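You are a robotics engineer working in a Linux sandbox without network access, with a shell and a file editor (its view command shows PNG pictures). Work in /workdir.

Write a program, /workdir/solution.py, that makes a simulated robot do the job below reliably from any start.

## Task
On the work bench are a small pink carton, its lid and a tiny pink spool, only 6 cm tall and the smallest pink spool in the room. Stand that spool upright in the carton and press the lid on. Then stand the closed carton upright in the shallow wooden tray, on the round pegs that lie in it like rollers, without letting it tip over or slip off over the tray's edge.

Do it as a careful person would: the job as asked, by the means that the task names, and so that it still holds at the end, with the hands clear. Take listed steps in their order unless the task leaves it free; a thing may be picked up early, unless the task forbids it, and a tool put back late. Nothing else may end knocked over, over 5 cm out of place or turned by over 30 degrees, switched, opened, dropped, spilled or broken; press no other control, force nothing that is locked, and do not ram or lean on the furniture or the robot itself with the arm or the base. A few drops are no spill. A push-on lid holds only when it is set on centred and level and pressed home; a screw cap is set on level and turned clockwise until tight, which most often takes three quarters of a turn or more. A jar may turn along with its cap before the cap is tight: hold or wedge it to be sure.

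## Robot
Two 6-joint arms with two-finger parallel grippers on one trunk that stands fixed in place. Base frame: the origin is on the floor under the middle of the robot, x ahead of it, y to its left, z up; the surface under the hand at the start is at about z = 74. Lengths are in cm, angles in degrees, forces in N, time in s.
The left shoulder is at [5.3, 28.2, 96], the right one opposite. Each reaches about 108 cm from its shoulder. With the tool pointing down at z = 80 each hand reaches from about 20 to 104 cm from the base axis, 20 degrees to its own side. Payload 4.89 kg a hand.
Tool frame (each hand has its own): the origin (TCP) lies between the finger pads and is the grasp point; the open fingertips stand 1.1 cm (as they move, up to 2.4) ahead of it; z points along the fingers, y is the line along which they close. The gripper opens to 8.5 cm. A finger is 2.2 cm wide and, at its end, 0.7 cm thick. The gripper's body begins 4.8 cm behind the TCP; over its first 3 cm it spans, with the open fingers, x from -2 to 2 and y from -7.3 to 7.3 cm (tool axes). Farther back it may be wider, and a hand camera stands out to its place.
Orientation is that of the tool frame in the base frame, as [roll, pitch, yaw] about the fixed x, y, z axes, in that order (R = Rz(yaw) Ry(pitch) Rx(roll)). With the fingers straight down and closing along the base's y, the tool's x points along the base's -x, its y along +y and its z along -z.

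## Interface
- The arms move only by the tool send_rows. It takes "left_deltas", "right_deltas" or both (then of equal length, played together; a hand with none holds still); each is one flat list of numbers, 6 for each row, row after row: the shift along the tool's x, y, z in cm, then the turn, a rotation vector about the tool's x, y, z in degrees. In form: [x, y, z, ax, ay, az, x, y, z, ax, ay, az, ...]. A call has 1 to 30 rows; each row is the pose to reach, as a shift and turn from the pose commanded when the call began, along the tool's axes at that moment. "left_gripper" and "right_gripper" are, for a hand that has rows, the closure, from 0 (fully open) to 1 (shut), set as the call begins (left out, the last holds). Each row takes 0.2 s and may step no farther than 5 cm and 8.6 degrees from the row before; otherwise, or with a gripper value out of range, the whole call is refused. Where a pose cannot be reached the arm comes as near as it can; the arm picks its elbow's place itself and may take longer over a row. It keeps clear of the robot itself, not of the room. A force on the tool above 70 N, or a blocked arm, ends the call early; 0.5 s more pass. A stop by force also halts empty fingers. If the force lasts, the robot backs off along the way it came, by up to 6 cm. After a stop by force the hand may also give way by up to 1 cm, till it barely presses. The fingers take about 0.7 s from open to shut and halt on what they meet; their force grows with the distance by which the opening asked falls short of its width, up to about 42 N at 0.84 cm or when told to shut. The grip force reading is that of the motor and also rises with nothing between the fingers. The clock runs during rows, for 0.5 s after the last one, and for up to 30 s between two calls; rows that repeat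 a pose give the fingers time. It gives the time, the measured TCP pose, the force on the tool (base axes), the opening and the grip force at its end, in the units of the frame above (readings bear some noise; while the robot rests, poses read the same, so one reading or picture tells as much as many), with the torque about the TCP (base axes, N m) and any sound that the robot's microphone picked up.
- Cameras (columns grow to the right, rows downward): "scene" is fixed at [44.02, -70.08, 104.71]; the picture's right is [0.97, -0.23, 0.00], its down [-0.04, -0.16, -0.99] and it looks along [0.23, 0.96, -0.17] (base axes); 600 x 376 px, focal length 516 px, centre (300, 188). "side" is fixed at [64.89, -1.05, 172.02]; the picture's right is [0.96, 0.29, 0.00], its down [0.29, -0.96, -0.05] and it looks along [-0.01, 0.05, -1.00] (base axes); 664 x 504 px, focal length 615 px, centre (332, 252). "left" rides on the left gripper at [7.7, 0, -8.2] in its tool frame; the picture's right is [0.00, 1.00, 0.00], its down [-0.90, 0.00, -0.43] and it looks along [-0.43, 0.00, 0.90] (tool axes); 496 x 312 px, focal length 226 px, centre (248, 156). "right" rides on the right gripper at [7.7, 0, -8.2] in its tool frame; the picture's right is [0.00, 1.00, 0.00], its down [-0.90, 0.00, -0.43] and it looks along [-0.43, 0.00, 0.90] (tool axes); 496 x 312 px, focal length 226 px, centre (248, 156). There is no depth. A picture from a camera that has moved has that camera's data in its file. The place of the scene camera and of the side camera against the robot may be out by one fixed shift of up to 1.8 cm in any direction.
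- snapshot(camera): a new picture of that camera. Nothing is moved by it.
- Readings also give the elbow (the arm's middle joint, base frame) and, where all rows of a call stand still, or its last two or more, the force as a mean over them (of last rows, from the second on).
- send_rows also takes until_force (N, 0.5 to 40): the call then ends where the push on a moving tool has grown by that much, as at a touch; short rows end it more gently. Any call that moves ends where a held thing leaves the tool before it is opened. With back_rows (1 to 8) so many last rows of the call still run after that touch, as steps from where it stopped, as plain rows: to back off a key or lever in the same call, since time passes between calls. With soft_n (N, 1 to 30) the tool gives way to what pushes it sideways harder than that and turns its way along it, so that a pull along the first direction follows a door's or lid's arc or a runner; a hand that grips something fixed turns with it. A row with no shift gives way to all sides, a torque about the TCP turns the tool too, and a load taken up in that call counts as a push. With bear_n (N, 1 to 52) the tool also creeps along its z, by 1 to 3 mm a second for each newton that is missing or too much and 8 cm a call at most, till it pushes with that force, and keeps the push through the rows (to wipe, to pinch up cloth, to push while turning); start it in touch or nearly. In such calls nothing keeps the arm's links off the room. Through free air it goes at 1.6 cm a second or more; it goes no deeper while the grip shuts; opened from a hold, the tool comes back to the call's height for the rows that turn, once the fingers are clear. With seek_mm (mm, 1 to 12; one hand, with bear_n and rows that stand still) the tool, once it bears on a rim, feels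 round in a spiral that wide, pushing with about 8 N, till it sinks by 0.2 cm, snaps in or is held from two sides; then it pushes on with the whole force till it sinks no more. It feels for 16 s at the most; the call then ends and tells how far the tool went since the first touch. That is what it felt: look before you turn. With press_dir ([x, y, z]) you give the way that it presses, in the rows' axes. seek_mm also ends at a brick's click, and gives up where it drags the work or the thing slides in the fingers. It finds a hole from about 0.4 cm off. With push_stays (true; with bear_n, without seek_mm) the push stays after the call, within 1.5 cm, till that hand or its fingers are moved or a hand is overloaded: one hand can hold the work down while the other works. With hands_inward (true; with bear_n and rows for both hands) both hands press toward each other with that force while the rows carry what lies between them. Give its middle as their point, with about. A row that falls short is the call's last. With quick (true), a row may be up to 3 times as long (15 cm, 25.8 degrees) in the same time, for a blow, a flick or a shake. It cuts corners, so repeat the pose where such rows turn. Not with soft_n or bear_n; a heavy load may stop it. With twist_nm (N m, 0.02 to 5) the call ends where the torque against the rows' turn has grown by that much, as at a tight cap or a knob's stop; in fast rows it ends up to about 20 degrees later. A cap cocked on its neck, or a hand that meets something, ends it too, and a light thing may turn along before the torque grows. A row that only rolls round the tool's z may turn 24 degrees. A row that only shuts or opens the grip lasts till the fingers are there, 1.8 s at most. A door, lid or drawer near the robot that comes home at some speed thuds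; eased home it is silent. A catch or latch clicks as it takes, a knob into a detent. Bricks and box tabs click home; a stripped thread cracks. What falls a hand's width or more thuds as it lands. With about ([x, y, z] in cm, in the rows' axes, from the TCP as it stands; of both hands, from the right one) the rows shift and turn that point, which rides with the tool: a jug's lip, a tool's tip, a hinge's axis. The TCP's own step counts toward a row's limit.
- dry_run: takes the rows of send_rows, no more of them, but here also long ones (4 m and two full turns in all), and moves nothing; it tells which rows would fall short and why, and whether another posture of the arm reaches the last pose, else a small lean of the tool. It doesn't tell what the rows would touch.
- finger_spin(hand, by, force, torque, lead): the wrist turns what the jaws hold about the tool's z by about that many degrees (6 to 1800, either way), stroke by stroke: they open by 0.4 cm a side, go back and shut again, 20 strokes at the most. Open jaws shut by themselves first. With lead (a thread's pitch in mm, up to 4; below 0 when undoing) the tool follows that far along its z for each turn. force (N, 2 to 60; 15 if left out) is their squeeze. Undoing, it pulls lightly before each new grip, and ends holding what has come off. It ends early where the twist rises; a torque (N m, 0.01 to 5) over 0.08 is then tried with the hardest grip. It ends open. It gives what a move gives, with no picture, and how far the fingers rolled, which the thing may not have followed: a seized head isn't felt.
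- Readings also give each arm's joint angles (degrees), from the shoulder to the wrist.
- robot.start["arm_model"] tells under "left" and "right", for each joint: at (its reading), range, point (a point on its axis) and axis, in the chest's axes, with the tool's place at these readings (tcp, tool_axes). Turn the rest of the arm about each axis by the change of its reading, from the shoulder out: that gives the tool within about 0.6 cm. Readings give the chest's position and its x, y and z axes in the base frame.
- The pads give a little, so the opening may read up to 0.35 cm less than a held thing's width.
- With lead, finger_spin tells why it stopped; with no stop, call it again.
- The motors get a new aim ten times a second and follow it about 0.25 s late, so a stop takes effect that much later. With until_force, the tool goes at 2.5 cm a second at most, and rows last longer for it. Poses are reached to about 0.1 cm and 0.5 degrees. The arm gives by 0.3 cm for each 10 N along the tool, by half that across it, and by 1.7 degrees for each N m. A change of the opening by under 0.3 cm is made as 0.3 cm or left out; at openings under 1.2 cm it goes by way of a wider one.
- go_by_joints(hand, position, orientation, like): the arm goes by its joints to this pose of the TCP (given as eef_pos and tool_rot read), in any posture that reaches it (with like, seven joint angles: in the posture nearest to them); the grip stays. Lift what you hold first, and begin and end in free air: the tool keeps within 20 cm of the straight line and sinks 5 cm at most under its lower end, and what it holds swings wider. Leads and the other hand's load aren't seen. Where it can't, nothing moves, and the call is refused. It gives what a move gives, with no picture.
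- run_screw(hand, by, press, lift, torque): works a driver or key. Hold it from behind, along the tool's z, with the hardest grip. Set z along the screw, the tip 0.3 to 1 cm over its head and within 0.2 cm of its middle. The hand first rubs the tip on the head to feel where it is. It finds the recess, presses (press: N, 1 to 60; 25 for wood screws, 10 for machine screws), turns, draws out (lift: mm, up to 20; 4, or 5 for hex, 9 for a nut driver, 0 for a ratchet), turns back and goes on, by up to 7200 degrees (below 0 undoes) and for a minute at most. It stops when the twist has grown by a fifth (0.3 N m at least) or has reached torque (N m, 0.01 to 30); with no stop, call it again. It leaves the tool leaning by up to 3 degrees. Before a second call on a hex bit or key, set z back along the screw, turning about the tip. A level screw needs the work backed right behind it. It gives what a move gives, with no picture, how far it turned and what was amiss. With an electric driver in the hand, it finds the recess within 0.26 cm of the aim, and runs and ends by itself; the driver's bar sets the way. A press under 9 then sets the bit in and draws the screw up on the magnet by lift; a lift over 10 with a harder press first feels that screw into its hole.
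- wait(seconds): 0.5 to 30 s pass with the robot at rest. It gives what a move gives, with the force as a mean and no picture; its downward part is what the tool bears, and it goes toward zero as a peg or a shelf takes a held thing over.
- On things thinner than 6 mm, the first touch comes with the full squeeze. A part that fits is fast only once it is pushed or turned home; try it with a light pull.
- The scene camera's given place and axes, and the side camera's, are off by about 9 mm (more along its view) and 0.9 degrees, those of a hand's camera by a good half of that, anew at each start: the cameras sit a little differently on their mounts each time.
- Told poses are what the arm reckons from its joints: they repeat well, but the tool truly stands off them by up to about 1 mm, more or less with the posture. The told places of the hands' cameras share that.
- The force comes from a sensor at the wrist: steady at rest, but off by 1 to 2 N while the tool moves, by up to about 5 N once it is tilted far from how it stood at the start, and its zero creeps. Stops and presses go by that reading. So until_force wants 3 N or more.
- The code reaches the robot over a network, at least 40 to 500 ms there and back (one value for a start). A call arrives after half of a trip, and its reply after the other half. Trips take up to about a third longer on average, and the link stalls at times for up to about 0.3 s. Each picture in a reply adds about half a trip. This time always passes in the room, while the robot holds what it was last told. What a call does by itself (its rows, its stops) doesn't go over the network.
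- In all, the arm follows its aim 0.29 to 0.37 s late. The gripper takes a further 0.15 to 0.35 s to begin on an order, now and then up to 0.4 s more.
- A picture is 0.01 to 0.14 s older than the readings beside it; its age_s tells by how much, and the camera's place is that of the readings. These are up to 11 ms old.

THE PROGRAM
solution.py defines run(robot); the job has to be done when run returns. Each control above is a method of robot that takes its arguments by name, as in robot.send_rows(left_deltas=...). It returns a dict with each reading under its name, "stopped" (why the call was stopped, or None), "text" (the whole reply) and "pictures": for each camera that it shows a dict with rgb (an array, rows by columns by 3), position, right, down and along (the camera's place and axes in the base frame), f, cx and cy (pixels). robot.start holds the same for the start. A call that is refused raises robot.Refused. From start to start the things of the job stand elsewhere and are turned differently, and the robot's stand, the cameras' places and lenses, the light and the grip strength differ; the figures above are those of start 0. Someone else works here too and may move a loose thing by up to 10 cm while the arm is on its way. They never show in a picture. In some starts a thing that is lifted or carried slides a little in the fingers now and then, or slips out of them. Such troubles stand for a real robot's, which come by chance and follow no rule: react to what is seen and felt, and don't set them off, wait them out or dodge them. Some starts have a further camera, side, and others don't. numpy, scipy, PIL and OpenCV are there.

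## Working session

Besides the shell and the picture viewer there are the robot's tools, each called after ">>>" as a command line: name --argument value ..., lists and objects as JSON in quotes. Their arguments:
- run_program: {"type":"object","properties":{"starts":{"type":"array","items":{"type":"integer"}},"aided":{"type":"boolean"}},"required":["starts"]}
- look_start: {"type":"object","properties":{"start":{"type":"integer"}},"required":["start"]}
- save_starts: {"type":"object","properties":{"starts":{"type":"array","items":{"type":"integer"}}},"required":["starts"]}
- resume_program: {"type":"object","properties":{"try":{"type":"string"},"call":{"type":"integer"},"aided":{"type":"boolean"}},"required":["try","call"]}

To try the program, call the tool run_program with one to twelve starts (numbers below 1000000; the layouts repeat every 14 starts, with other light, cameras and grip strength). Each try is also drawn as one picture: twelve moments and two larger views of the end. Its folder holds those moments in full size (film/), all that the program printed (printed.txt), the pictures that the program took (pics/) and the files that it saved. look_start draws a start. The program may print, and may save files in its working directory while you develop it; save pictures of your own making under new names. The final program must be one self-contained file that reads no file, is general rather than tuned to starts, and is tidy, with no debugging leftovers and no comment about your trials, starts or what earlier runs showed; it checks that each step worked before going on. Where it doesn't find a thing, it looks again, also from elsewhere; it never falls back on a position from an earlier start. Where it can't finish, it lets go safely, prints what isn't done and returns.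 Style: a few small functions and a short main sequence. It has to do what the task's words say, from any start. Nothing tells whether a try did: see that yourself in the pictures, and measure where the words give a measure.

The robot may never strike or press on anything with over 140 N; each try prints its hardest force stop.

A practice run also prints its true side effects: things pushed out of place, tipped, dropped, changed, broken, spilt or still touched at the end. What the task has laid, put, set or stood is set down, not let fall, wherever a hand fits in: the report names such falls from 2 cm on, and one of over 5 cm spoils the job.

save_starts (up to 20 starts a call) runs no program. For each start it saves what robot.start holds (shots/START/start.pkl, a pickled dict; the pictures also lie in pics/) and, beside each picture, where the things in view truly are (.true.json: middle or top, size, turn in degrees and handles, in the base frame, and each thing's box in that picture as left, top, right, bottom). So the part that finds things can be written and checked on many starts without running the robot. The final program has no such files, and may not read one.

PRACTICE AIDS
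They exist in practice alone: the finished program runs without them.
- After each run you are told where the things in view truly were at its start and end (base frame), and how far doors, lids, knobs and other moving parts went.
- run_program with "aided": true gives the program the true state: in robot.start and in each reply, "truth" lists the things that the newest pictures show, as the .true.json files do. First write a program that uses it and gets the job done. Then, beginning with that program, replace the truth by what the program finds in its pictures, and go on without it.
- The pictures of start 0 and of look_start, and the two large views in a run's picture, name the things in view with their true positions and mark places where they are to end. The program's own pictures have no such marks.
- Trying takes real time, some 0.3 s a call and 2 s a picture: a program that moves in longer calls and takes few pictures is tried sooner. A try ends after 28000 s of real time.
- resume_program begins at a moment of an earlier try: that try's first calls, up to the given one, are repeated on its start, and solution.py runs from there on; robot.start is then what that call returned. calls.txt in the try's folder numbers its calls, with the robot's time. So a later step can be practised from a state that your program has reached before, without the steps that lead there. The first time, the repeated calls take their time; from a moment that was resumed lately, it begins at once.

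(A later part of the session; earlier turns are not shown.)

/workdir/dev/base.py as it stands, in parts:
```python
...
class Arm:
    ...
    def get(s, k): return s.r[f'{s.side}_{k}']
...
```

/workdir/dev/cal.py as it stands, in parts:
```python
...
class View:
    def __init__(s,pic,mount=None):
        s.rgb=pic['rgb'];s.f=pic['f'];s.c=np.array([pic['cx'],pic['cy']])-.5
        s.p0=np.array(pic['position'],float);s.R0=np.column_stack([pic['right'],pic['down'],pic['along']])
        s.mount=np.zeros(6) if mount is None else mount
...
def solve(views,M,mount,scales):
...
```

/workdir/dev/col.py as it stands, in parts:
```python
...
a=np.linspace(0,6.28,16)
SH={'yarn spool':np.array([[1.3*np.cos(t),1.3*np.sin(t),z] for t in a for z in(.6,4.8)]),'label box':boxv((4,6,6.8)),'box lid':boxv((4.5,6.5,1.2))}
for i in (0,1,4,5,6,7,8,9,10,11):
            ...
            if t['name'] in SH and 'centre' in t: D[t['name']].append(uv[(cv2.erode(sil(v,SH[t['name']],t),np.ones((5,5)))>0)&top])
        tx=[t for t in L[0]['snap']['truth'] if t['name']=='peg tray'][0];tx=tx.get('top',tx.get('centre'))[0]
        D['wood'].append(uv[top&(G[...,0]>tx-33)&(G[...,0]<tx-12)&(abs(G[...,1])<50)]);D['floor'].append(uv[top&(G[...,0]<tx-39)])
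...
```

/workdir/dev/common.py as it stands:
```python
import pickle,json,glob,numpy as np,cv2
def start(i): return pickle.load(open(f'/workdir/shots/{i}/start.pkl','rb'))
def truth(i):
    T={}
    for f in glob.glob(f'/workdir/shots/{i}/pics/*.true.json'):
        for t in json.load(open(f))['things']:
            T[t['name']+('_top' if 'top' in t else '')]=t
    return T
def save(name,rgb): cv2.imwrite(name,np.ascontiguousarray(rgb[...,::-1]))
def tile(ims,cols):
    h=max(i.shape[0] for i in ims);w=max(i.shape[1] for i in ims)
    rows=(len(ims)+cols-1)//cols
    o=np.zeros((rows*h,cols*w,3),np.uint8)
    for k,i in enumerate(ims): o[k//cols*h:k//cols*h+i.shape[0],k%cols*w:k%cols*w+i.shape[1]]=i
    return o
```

View /workdir/dev/m1.png

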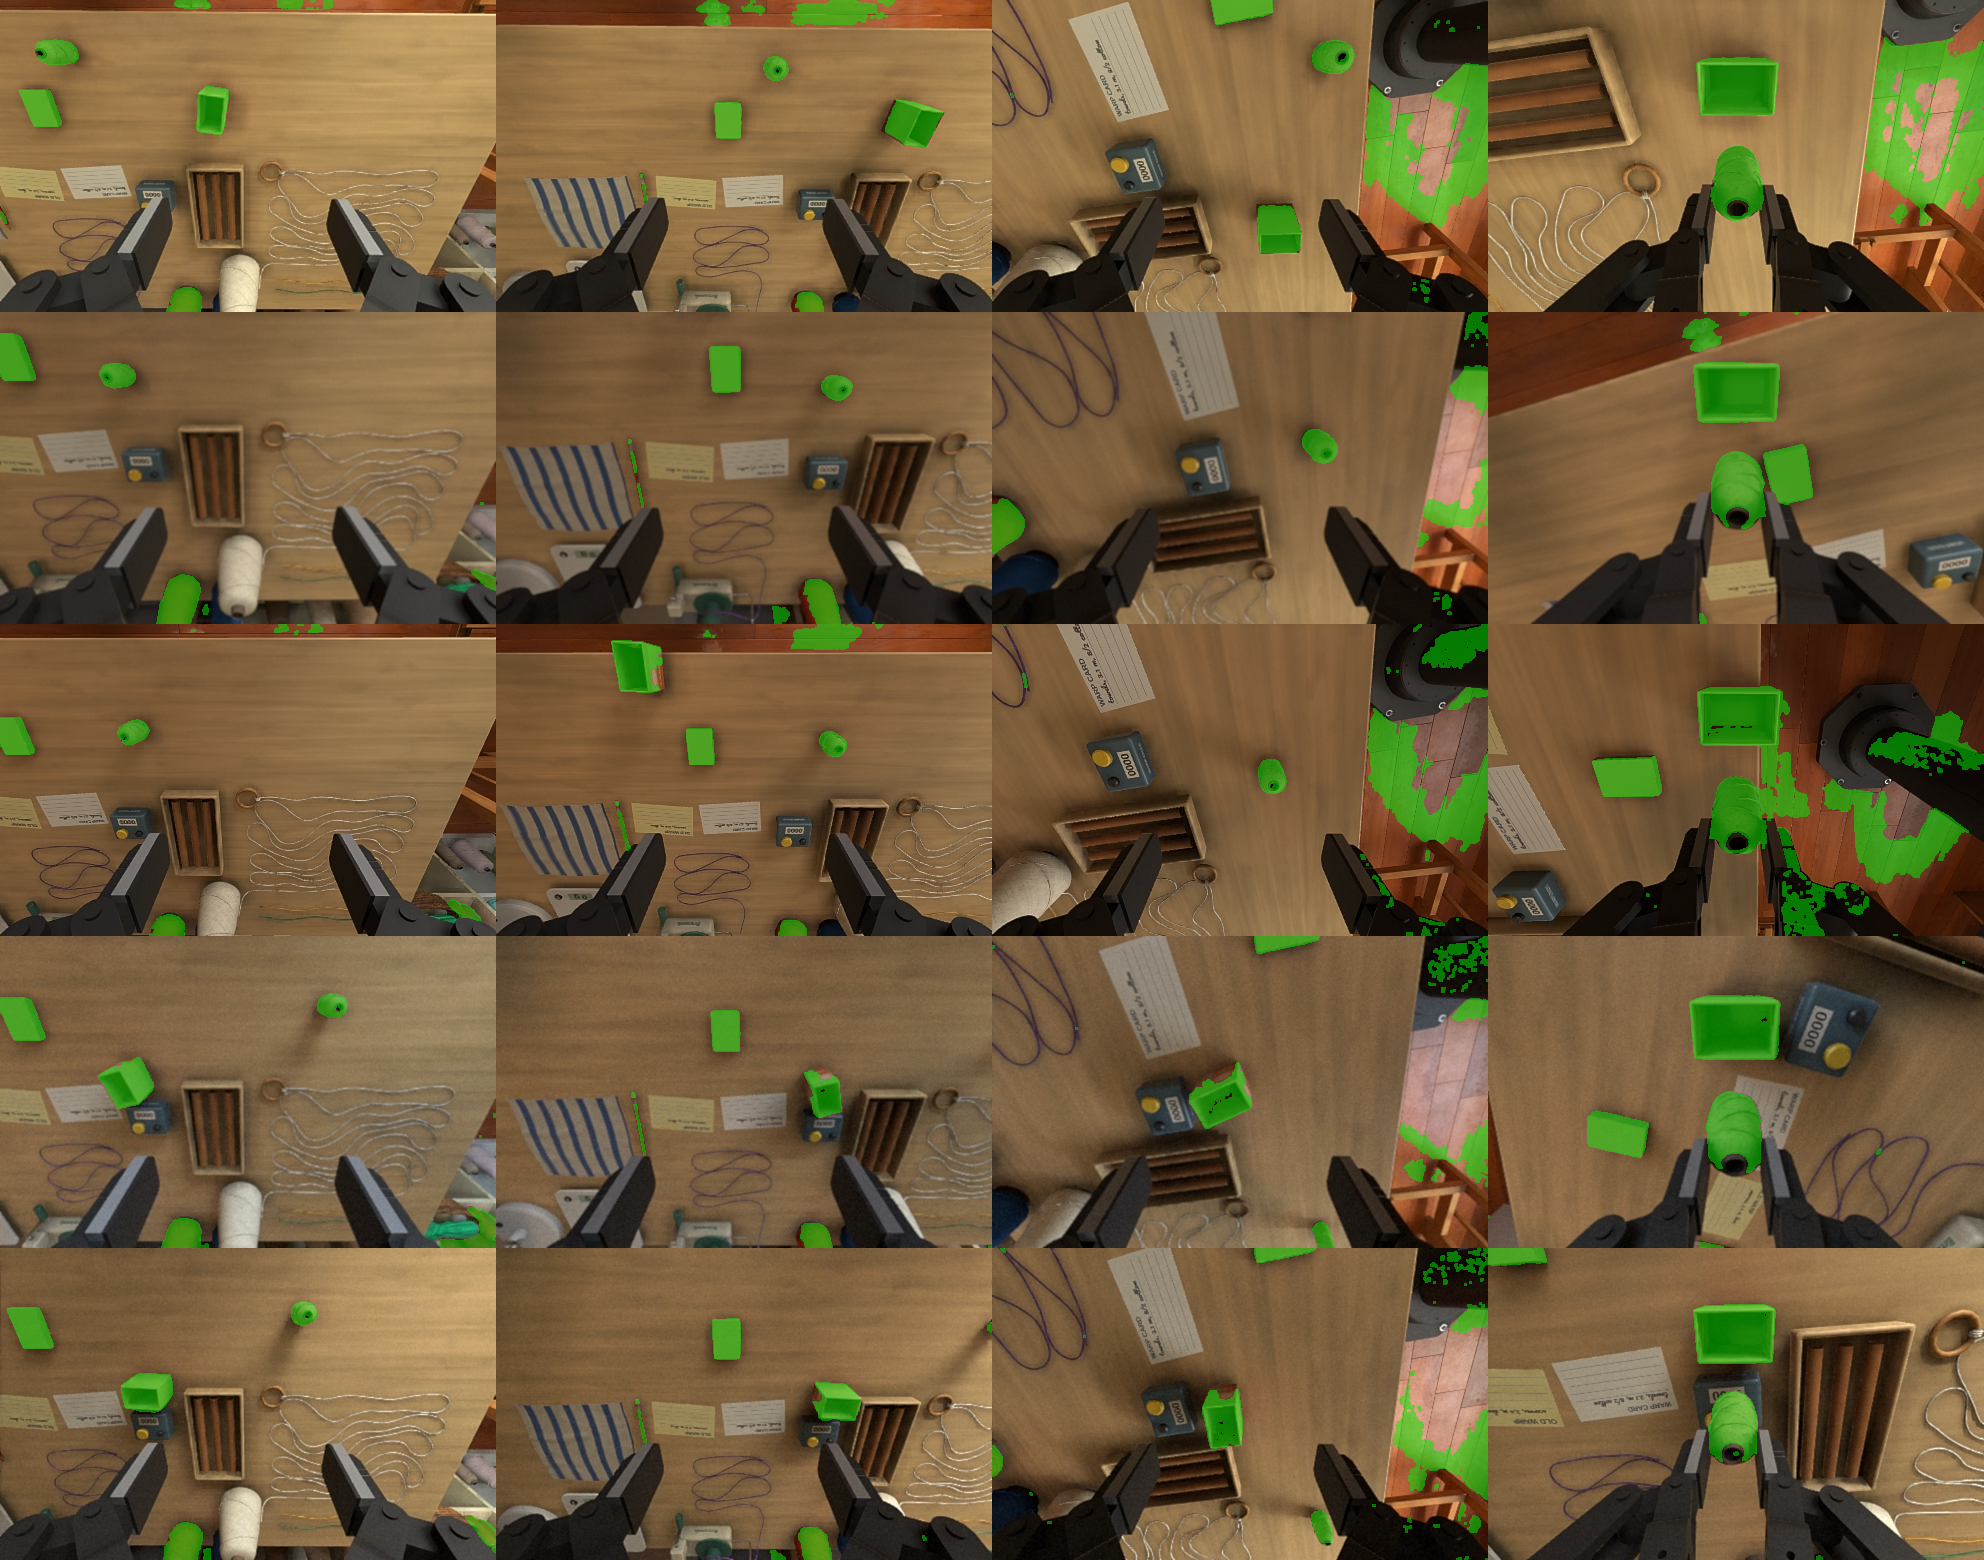

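View /workdir/dev/m2.png

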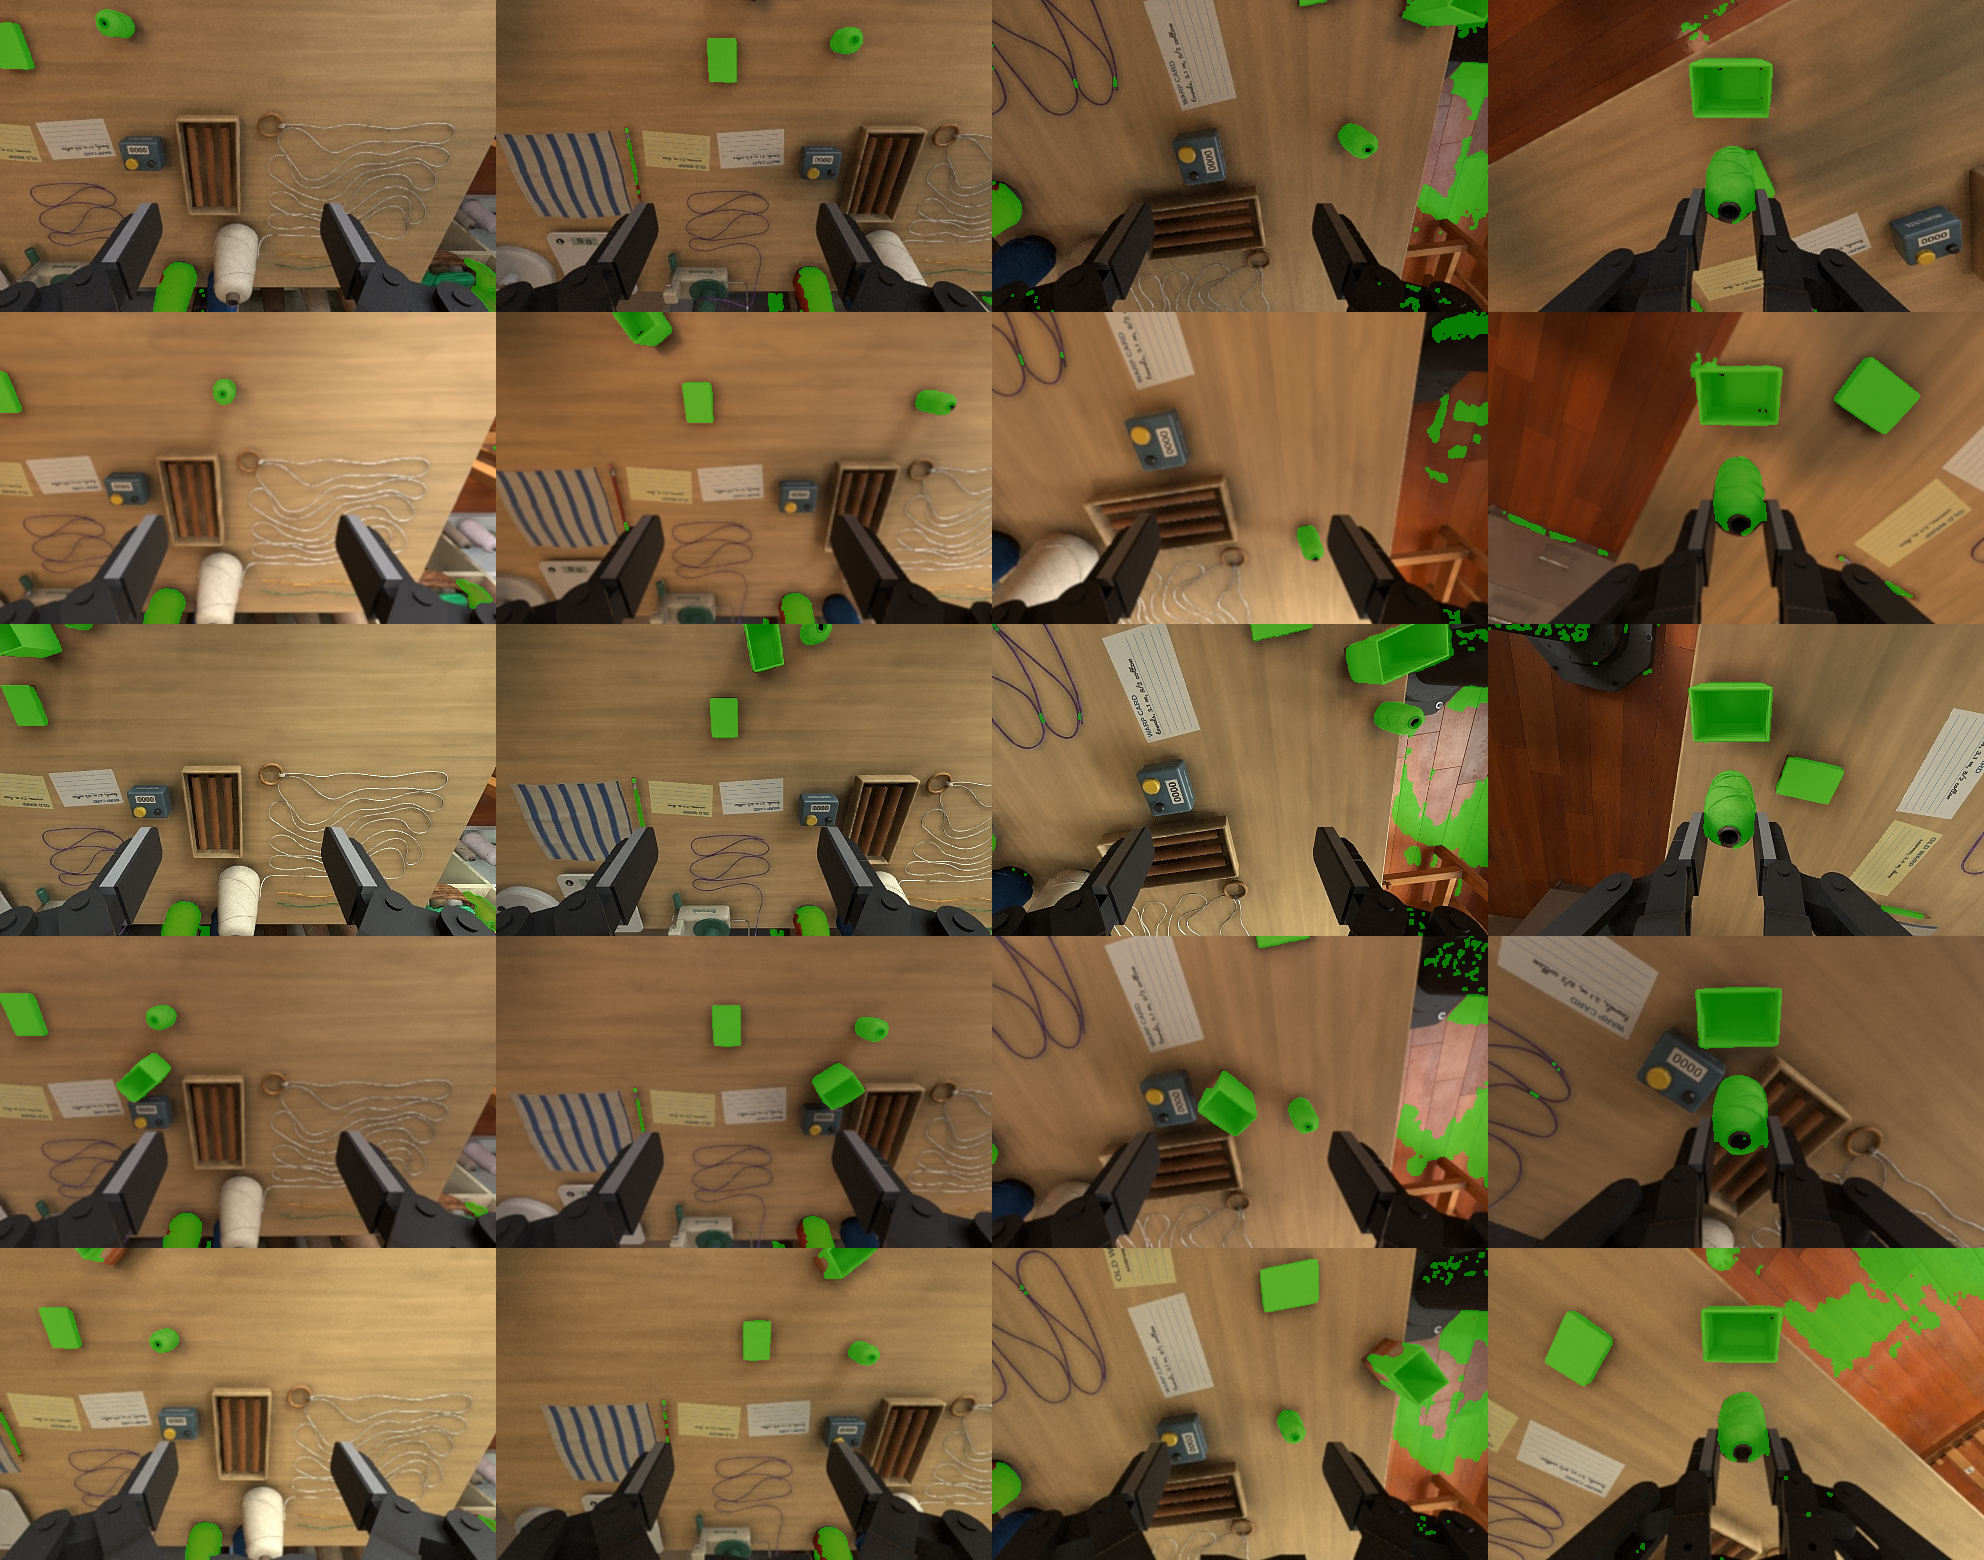

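```bash
cd /workdir/dev; cat > see.py <<'E'
"""Stand the pink spool in the pink carton, press the lid on, and stand the carton on the tray's pegs.

The left hand does the job and its camera does the looking. Poses are 4x4 matrices in the base
frame; lengths are in cm, angles in degrees. A thing's origin is the middle of its underside and
its x runs along its long side.
"""
from collections import namedtuple

import cv2
import numpy as np
from numpy.linalg import inv, norm
from scipy.spatial.transform import Rotation


# ---------------------------------------------------------------- geometry

def frame(shift=(0, 0, 0), turn=(0, 0, 0)):
    pose = np.eye(4)
    pose[:3, :3] = Rotation.from_rotvec(turn, degrees=True).as_matrix()
    pose[:3, 3] = shift
    return pose


def turn_of(pose):
    return Rotation.from_matrix(pose[:3, :3]).as_rotvec(degrees=True)


def carry(pose, points):
    """Points given in a pose (or in each of many), in the frame that the pose is given in."""
    return points @ np.swapaxes(pose[..., :3, :3], -1, -2) + pose[..., None, :3, 3]


def box(length, width, low, high):
    return np.array([(x * length / 2, y * width / 2, z) for x in (-1, 1) for y in (-1, 1) for z in (low, high)])


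def turned(*rings):
    angles = np.radians(np.arange(0, 360, 20))
    return np.array([(r * np.cos(a), r * np.sin(a), z) for r, z in rings for a in angles])


Shape = namedtuple('Shape', 'name parts size tone')
SPOOL = Shape('spool', [turned((.8, .2), (1.25, .8), (1.4, 1.6), (1.4, 4.1), (1.25, 4.9), (.8, 5.5))], (2.8, 2.8, 5.7), 'pink')
LID = Shape('lid', [box(6.5, 4.5, 0, 1.2)], (6.5, 4.5, 1.2), 'pink')
CARTON = Shape('carton', [box(6, 4, 0, 6.8)], (6, 4, 6.8), 'pink')
CLOSED = Shape('closed carton', [box(6, 4, 0, 6.8), box(6.5, 4.5, 5.8, 7)], (6.5, 4.5, 7), 'pink')
TRAY = Shape('tray', [box(19.8, 9.8, 2.79, 2.8)], (19.8, 9.8, 2.8), 'dark')


def tip_reach(width):
    """How far the fingertips stand ahead of the TCP at this opening."""
    return np.interp(width, (0, 2.6, 4.7, 6.4, 8.5), (2.37, 2.36, 2.14, 1.79, 1.09))


def fingers(width):
    """Convex pieces of the two fingers in the tool frame: pads, then links."""
    tip, inner = tip_reach(width), width / 2
    pad = [(x, y, z) for x in (-1.15, 1.15) for y, z in
           ((inner, tip), (inner + .8, tip), (inner + 1.5, tip - 1.5), (inner, tip - 3.9), (inner + 1.5, tip - 3.9))]
    link = [(x, y, z) for x in (-2, 2) for y, z in
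            ((inner + .3, tip - 3.3), (inner + 2.5, tip - 3.3), (7.3, -4.8), (0, -6), (7.3, -6))]
    return [np.array(piece) * (1, side, 1) for piece in (pad, link) for side in (-1, 1)]


# ---------------------------------------------------------------- seeing

def colour_ratios(rgb):
    logs = np.log(cv2.GaussianBlur(rgb.astype('f4'), (0, 0), 1.2) + 4)
    return logs[..., :2] - logs[..., 1:]


def sample(image, uv):
    flat = uv.reshape(-1, uv.shape[-2], 2).astype('f4')
    return np.concatenate([cv2.remap(image, flat[i:i + 30000], None, cv2.INTER_LINEAR)
                           for i in range(0, len(flat), 30000)]).reshape(uv.shape[:-1])


class View:
    """A picture of the hand's camera, with maps of what is pink, what is dark and what the fingers leave free."""

    def __init__(self, picture, tool, width, wood, mount):
        self.tool, self.mount = tool, mount
        self.focal, self.centre = picture['f'], np.array([picture['cx'], picture['cy']]) - .5
        self.told = frame(picture['position'])
        self.told[:3, :3] = np.column_stack([picture['right'], picture['down'], picture['along']])
        self.free = 1 - self.cover([carry(tool, piece) for piece in fingers(width)])
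        red, green, blue = cv2.split(cv2.GaussianBlur(picture['rgb'].astype('f4'), (0, 0), .8))
        self.grey = (red + green + blue) / 3
        du, dv = cv2.split(colour_ratios(picture['rgb']) - wood)
        wood_red, wood_blue = np.exp(wood[0]), np.exp(-wood[1])
        self.redness, blueness = red - wood_red * green, blue - wood_blue * green
        magenta = (self.redness * (1 - wood_blue) + blueness * (wood_red - 1)) / (wood_red - wood_blue)
        shade = np.log(self.grey + 4)
        masks = {'pink': (du > .08) & (du - 2 * dv > .3) & (dv < .1), 'dark': shade < np.median(shade) - .22}
        self.mask = {tone: cv2.GaussianBlur(mask.astype('f4'), (0, 0), 1) for tone, mask in masks.items()}
        self.signal = {'pink': np.minimum(magenta, 1.5 * blueness), 'dark': 40 * (np.median(shade) + .2 - shade)}

    def project(self, points):
        local = carry(inv(self.told @ self.mount), points)
        return self.centre + self.focal * local[..., :2] / np.maximum(local[..., 2:], .5)

    def lift(self, uv, height):
        camera = self.told @ self.mount
        rays = np.column_stack([(uv - self.centre) / self.focal, np.ones(len(uv))]) @ camera[:3, :3].T
        return camera[:3, 3] + rays * (height - camera[2, 3]) / np.minimum(rays[:, 2:], -.1)

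    def cover(self, parts):
        """A map of the pixels that these convex bodies cover."""
        image = np.zeros(np.round(2 * self.centre[::-1] + 1).astype(int), 'f4')
        for part in parts:
            cv2.fillConvexPoly(image, cv2.convexHull(np.round(self.project(part)).astype('i4')), 1)
        return image


def match(view, shape, poses):
    """For each pose: how well the shape's tone fills its outline and stops there, and how much of it is in view."""
    uv = view.project(carry(poses, np.vstack(shape.parts))).astype('f4')
    angles = np.radians(np.arange(0, 360, 20))
    corners = np.stack([uv[np.arange(len(uv)), (uv @ np.float32([np.cos(a), np.sin(a)])).argmax(1)] for a in angles], 1)
    sides = np.roll(corners, -1, 1) - corners
    outline = np.concatenate([corners + t * sides for t in (.15, .5, .85)], 1)
    length = np.tile(norm(sides, axis=2), 3)
    middle = (outline * length[..., None]).sum(1, keepdims=True) / length.sum(1)[:, None, None]
    core, inner, outer = (middle + scale * (outline - middle) for scale in (.5, .85, 1.15))
    weight = length * sample(view.free, inner) * sample(view.free, outer)
    mask = view.mask[shape.tone]
    gain = .3 * sample(mask, core) + .7 * sample(mask, inner) - sample(mask, outer)
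    return (gain * weight).sum(1) / (weight.sum(1) + 1e-6), weight.sum(1) / length.sum(1)


def edges(view, shape, pose, reach):
    """Points of the shape's outline, with their normals, the edge found near each and its strength."""
    points, normals = [], []
    for part in shape.parts:
        uv = view.project(carry(pose, part))
        hull = cv2.convexHull(uv.astype('f4'), returnPoints=False).ravel()
        for a, b in zip(hull, np.roll(hull, -1)):
            side = uv[b] - uv[a]
            count = int(np.ceil(min(norm(side), 300) / 3))
            points += [part[a] + (part[b] - part[a]) * (i + .5) / count for i in range(count)]
            normals += [side[::-1] * (1, -1) / norm(side)] * count
    points, normals = np.array(points), np.array(normals)
    uv = view.project(carry(pose, points))
    clear = view.free * (1 - view.cover([carry(pose, part) for part in shape.parts]))
    keep = (sample(clear, uv + 2.5 * normals) > .99) & (sample(view.free, uv - 2.5 * normals) > .99)
    steps = np.arange(-reach - 1.5, reach + 1.6, .5)
    profile = sample(view.signal[shape.tone], uv[:, None] + steps[:, None] * normals[:, None])
    fall, offsets = profile[:, :-4] - profile[:, 4:], steps[2:-2]
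    liking = np.minimum(fall, profile[:, :-4]) * np.exp(-.5 * (offsets / reach) ** 2)
    best = liking[:, 1:-1].argmax(1) + 1
    before, peak, after = (fall[np.arange(len(uv)), best + i] for i in (-1, 0, 1))
    offset = offsets[best] + .5 * np.clip((after - before) / np.maximum(2 * (2 * peak - before - after), 1e-3), -1, 1)
    strength = np.clip(liking[np.arange(len(uv)), best] / 4 - .3, 0, 1)
    return points[keep], normals[keep], (uv + offset[:, None] * normals)[keep], strength[keep]


def fit(views, shape, guess, slack, mount_slack=(0,) * 6):
    """Lay the shape's outline on the edges in the views.

    slack is how far the pose may stray from the guess (shift and turn along its own axes), mount_slack the
    same for the camera on its mount. Gives the pose and the least share of an outline that lies on an edge.
    """
    scale, mount = np.r_[slack, mount_slack], views[0].mount.copy()
    free = np.flatnonzero(scale)

    def settle(x):
        step = np.zeros(12)
        step[free] = x * scale[free]
        views[0].mount[:] = mount @ frame(step[6:9], step[9:])
        return guess @ frame(step[:3], step[3:6])

    def misses(x):
        pose = settle(x)
        return [((view.project(carry(pose, points)) - found) * normals).sum(1)
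                for view, (points, normals, found, _) in zip(views, seen)]

    x = np.zeros(len(free))
    for reach in (12, 8, 5, 3, 2, 2):
        seen = [edges(view, shape, settle(x), reach) for view in views]
        strength = np.concatenate([found[3] for found in seen])
        for _ in range(3):
            miss = np.concatenate(misses(x))
            slope = np.column_stack([(np.concatenate(misses(x + 1e-3 * e)) - miss) / 1e-3 for e in np.eye(len(x))])
            weighted = slope.T * strength / (1 + (3 * miss / reach) ** 2)
            x -= np.linalg.solve(weighted @ slope + np.eye(len(x)), weighted @ miss + x)
    shares = [((abs(miss) < 1.2) & (found[3] > .2)).sum() / max(len(miss), 15) for miss, found in zip(misses(x), seen)]
    return settle(x), min(shares)
E
cat > ds.py <<'E'
from common import *
from see import *
IDS=(0,1,4,5,6,7,8,9,10,11)
def tool_of(r):
    T=frame(r['left_eef_pos']);T[:3,:3]=Rotation.from_euler('xyz',r['left_tool_rot'],degrees=True).as_matrix();return T
def load(i):
    L=pickle.load(open(f'/workdir/runs/010_start{i}/log.pkl','rb'))
    wood=np.median(np.concatenate([colour_ratios(l['pic']['rgb'])[:180].reshape(-1,2) for l in L[:2]]),0)
    mount=np.eye(4);V=[]
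    for l in L:
        v=View(l['pic'],tool_of(l['read']),l['read']['left_gripper_width'],wood,mount);v.tag=l['tag'];v.rgb=l['pic']['rgb'];v.truth=l['snap']['truth'];v.read=l['read'];V.append(v)
    return V
NAMES={'spool':'yarn spool','lid':'box lid','carton':'label box','closed carton':'label box','tray':'peg tray'}
def true(v,shape):
    for t in v.truth:
        if t['name']==NAMES[shape.name] and 'centre' in t:
            h=6.8 if shape is CLOSED else shape.size[2]
            return frame(np.array(t['centre'])-[0,0,h/2],(0,0,t.get('yaw',0)+90))
        if shape is TRAY and t['name']=='peg tray' and 'top' in t: return frame([*t['top'][:2],74])
def draw(v,shape,pose,z=3,r=None,pts=True):
    im=cv2.resize(v.rgb,None,fx=z,fy=z,interpolation=cv2.INTER_CUBIC)
    P,N,F,S=edges(v,shape,pose,2)
    uv=v.project(carry(pose,P))
    for a,b,s in zip(uv,F,S):
        cv2.circle(im,tuple(np.round((a+.5)*z-.5).astype(int).tolist()),1,(0,255,0),-1)
        if s>.2 and pts: cv2.circle(im,tuple(np.round((b+.5)*z-.5).astype(int).tolist()),1,(255,255,0),-1)
    if r:
        c=np.round(v.project(carry(pose,np.vstack(shape.parts))).mean(0)*z).astype(int);im=np.pad(im,((r*z,)*2,(r*z,)*2,(0,0)))[max(c[1],0):max(c[1],0)+2*r*z,max(c[0],0):max(c[0],0)+2*r*z]
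    return im
E
cat > t1.py <<'E'
from ds import *
import time
V=load(5)
for k in (0,15,18): print([t for t in V[k].truth if t['name'] in NAMES.values()])
ims=[]
for i in (0,5,9):
  V=load(i)
  for k in (0,7,9,16):
    im=V[k].rgb.copy();im[V[k].free<.5,2]=255;ims.append(im)
  for k in (0,3,14,18):
    s=V[k].signal['pink'];ims.append(np.dstack([np.clip(s*6+60,0,255).astype('u1')]*3))
save('m1.png',tile(ims,4))
E
python t1.py
```

```text
[{'name': 'yarn spool', 'centre': [62.9, 36.6, 76.8], 'size': [2.8, 2.8, 5.7], 'yaw': 18.0, 'tilt': 0, 'foot_top_z': [74.0, 79.7]}, {'name': 'label box', 'top': [74.9, 3.6, 74.4], 'size': [3.4, 5.4], 'yaw': -74.0}, {'name': 'label box', 'centre': [74.9, 3.6, 77.4], 'size': [4.0, 6.0, 6.8], 'yaw': -74.0, 'tilt': 0, 'foot_top_z': [74.0, 80.8]}, {'name': 'peg tray', 'top': [86.5, 17.5, 74.5], 'size': [9.8, 19.8], 'yaw': -90.0}, {'name': 'peg tray', 'centre': [86.5, 17.5, 75.4], 'size': [11.0, 21.0, 2.8], 'yaw': -90.0, 'tilt': 0, 'foot_top_z': [74.0, 76.8]}]
[{'name': 'yarn spool', 'centre': [74.9, 3.6, 77.2], 'size': [2.8, 2.8, 5.7], 'yaw': -56.0, 'tilt': 0, 'foot_top_z': [74.4, 80.1]}, {'name': 'label box', 'top': [74.9, 3.6, 74.4], 'size': [3.4, 5.4], 'yaw': -74.0}, {'name': 'label box', 'centre': [74.9, 3.6, 77.4], 'size': [4.0, 6.0, 6.8], 'yaw': -74.0, 'tilt': 0, 'foot_top_z': [74.0, 80.8]}, {'name': 'peg tray', 'top': [86.5, 17.5, 74.5], 'size': [9.8, 19.8], 'yaw': -90.0}, {'name': 'box lid', 'centre': [65.0, -13.0, 74.6], 'size': [4.5, 6.5, 1.2], 'yaw': -90.0, 'tilt': 0, 'foot_top_z': [74.0, 75.2]}, {'name': 'peg tray', 'centre': [86.5, 17.5, 75.4], 'size': [11.0, 21.0, 2.8], 'yaw': -90.0, 'tilt': 0, 'foot_top_z': [74.0, 76.8]}]
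[{'name': 'yarn spool', 'centre': [74.9, 3.6, 77.2], 'size': [2.8, 2.8, 5.7], 'yaw': -56.0, 'tilt': 0, 'foot_top_z': [74.4, 80.1]}, {'name': 'label box', 'top': [74.9, 3.6, 74.4], 'size': [3.4, 5.4], 'yaw': -74.0}, {'name': 'label box', 'centre': [74.9, 3.6, 77.4], 'size': [4.0, 6.0, 6.8], 'yaw': -74.0, 'tilt': 0, 'foot_top_z': [74.0, 80.8]}, {'name': 'peg tray', 'top': [86.5, 17.5, 74.5], 'size': [9.8, 19.8], 'yaw': -90.0}, {'name': 'box lid', 'centre': [80.7, 5.1, 85.2], 'size': [4.5, 6.5, 1.2], 'yaw': -75.0, 'tilt': 1, 'foot_top_z': [84.5, 85.8]}, {'name': 'peg tray', 'centre': [86.5, 17.5, 75.4], 'size': [11.0, 21.0, 2.8], 'yaw': -90.0, 'tilt': 0, 'foot_top_z': [74.0, 76.8]}]
```

View /workdir/dev/m1.png

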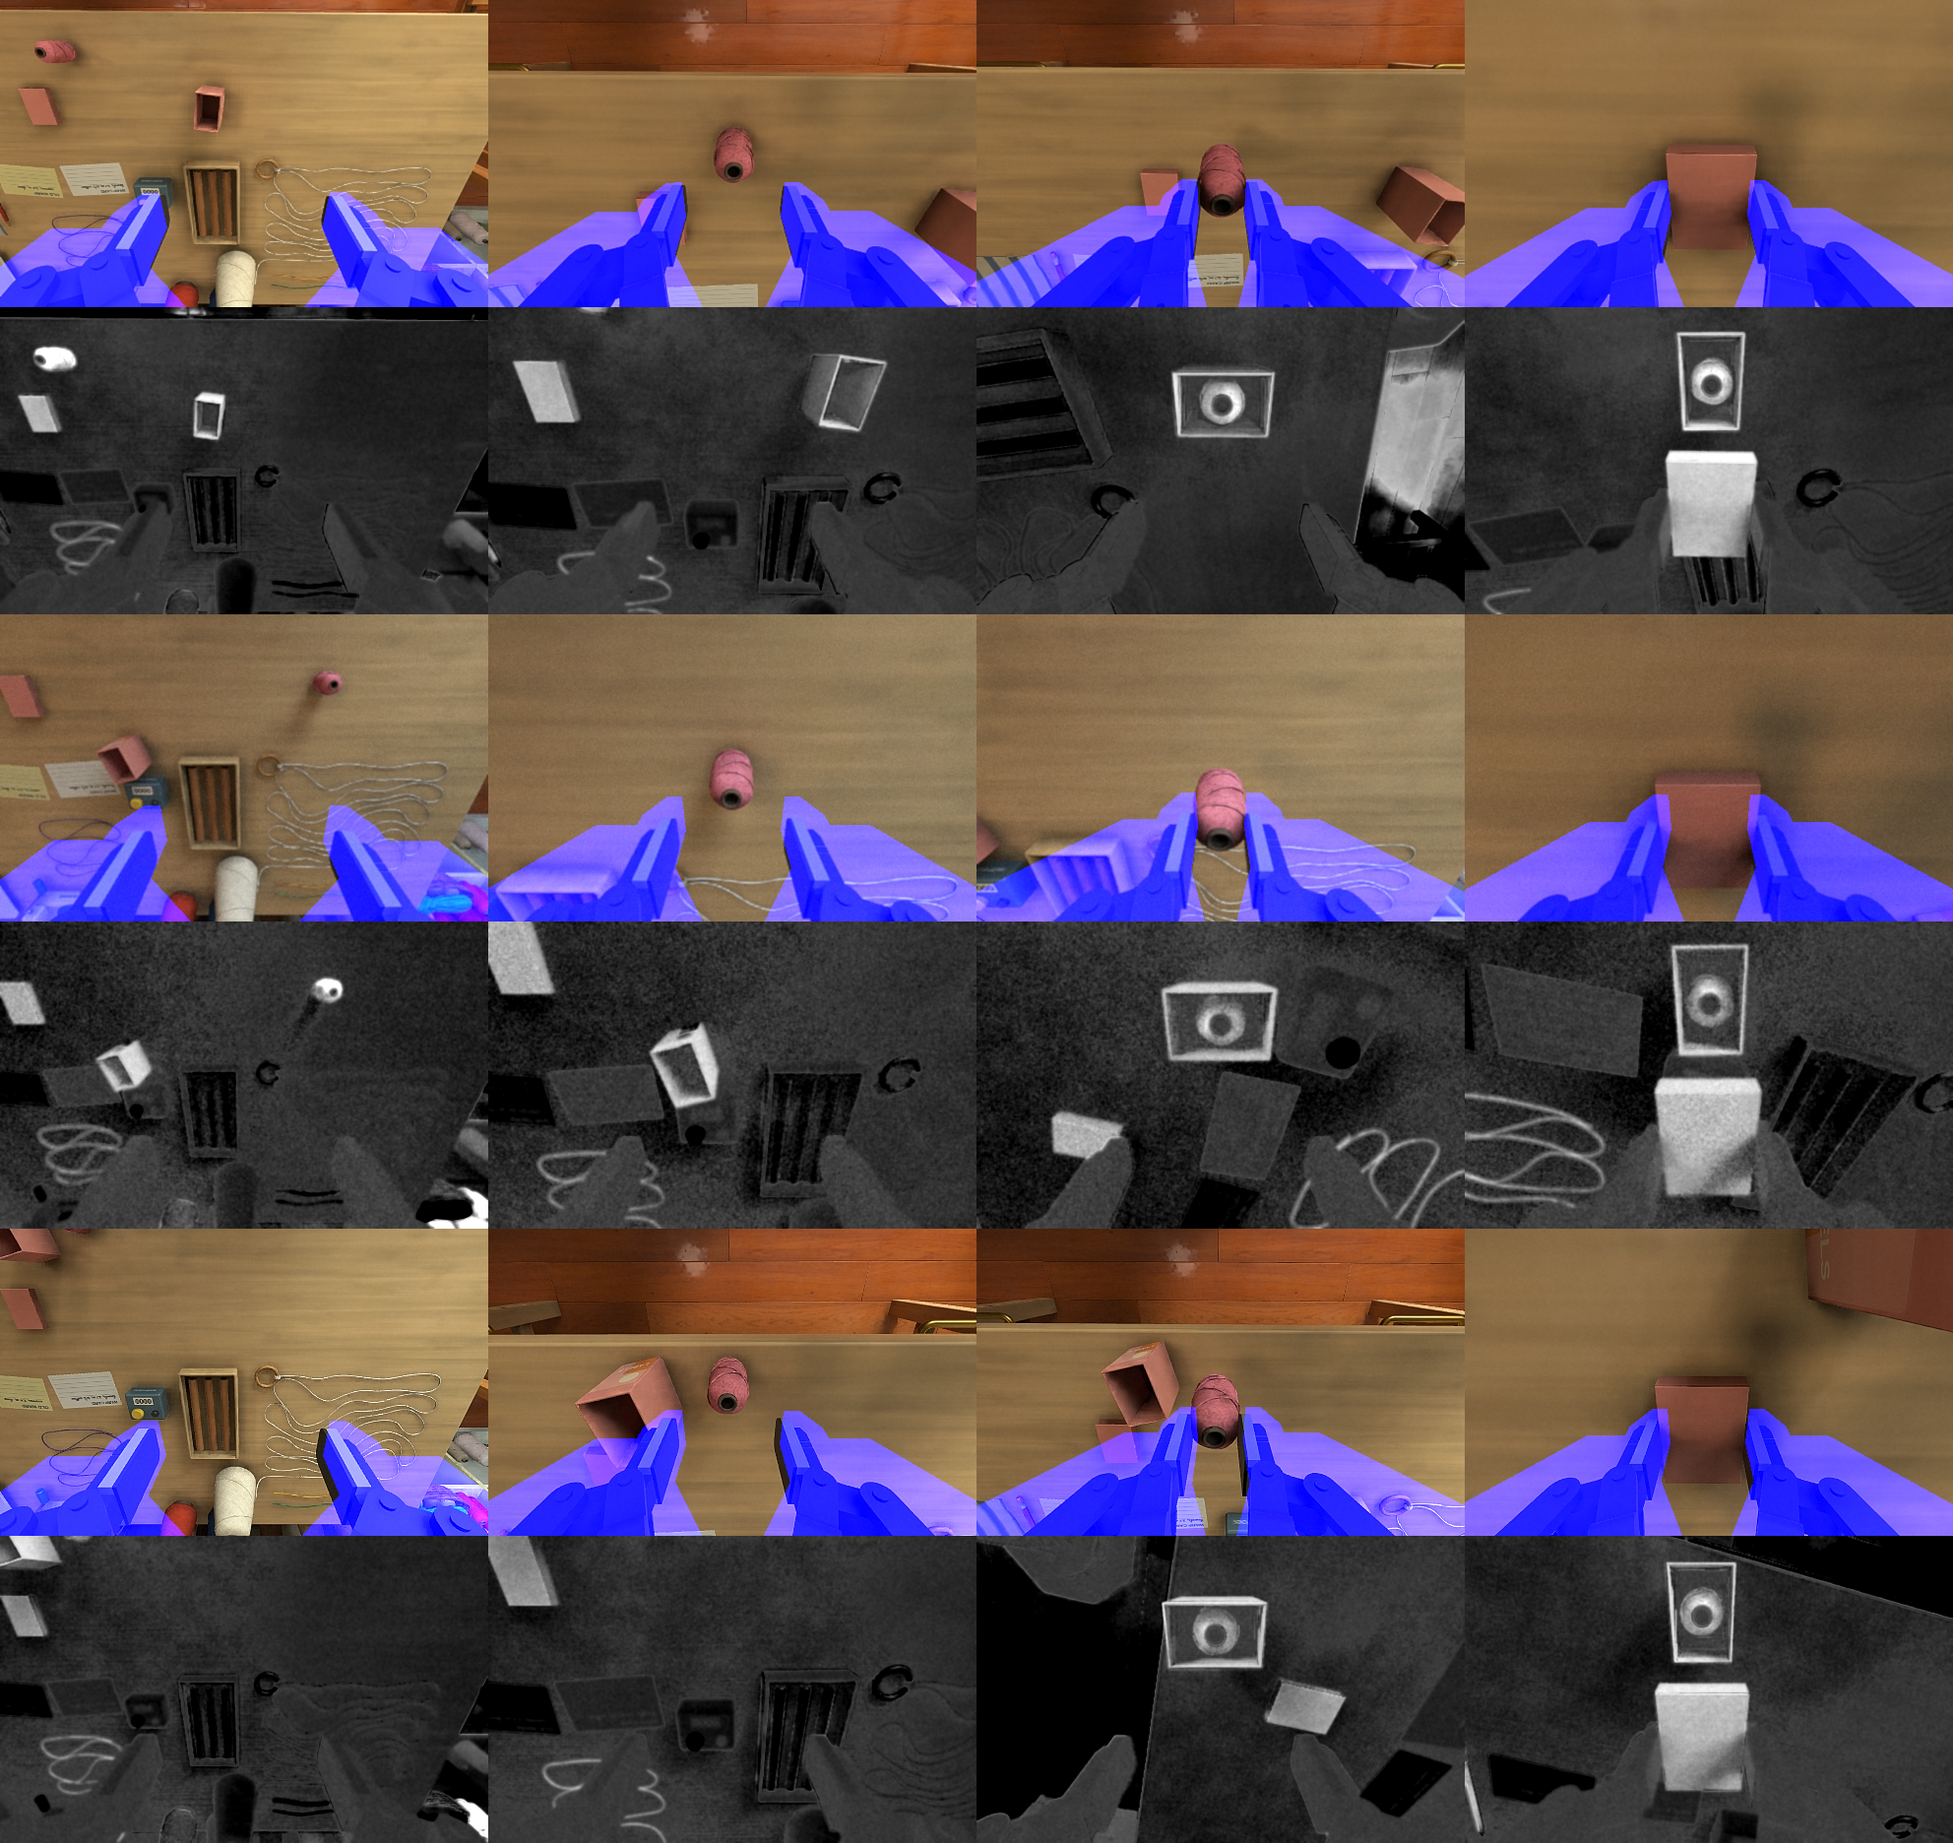

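```bash
cd /workdir/dev; python - <<'E'
import re
s=open('see.py').read()
s=s.replace("""    link = [(x, y, z) for x in (-2, 2) for y, z in
            ((inner + .3, tip - 3.3), (inner + 2.5, tip - 3.3), (7.3, -4.8), (0, -6), (7.3, -6))]""","""    link = [(x, y, z) for x in (-1.4, 1.4) for y, z in
            ((inner + .5, tip - 3.5), (inner + 2.3, tip - 3.5), (6.5, -6), (1, -6))]""")
open('see.py','w').write(s)
E
cat >> ds.py <<'E'
from scipy.optimize import least_squares
def true_mount(V):
    mount=V[0].mount;x=np.zeros(6)
    far=[(v,s) for v in V[:6] for s in (LID,CARTON)];near=[(V[11],CARTON),(V[15],LID),(V[14],CARTON),(V[19],CARTON),(V[6],CARTON),(V[6],LID)]
    for items,reach in ((far,12),(far,8),(far,4),(far+near,8),(far+near,4),(far+near,2),(far+near,2)):
        S=[(v,true(v,s),edges(v,s,true(v,s),reach)) for v,s in items if true(v,s) is not None]
        def f(x):
            mount[:]=frame(x[:3],x[3:]);return np.concatenate([((v.project(carry(T,e[0]))-e[2])*e[1]).sum(1)*e[3] for v,T,e in S]+[x*.5])
        r=least_squares(f,x,loss='cauchy',f_scale=reach/4);x=r.x;f(x)
    for v in V: v.free=1-v.cover([carry(v.tool,p) for p in fingers(v.read['left_gripper_width'])])
    return x,np.median(abs(r.fun))
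E
cat > t2.py <<'E'
from ds import *
import time
M={};ims=[]
for i in IDS:
    V=load(i);x,r=true_mount(V);M[i]=V[0].mount.copy();print(i,x.round(2),round(r,2),V[0].focal)
    if i in (0,1,5,9):
        for k,s in ((7,SPOOL),(6,SPOOL),(15,LID),(19,CARTON),(2,SPOOL),(3,SPOOL)):
            T=true(V[k],s)
            if T is not None: ims.append(draw(V[k],s,T,3,55))
            else: ims.append(np.zeros((5,5,3),'u1'))
pickle.dump(M,open('mounts.pkl','wb'));save('m1.png',tile(ims,6))
E
time python t2.py
```

```text
0 [-0.13 -0.02 -0.56 -0.11  0.05 -0.54] 0.28 225.7
1 [-0.11  0.38  0.14  0.24  0.1   0.52] 0.34 225.7
4 [-0.06 -0.41 -0.17  0.16 -0.14 -0.2 ] 0.21 225.7
5 [ 0.09 -0.66  0.91  0.3  -0.11  0.17] 0.31 225.7
6 [ 0.26  0.1  -0.6  -0.18 -0.34 -0.09] 0.26 225.7
7 [ 0.21 -0.18 -0.32 -0.17  0.57 -0.1 ] 0.4 225.7
8 [-0.12 -0.06  0.27 -0.15 -0.42  0.22] 0.32 225.7
9 [ 0.34 -0.09 -0.27  0.22  0.05  0.05] 0.32 225.7
10 [-0.23  0.39  0.26  0.23 -0.06  0.35] 0.39 225.7
11 [-0.44  0.24 -0.78  0.23  0.26 -0.09] 0.2 225.7
real	0m3.962s
user	0m3.690s
sys	0m0.465s
```

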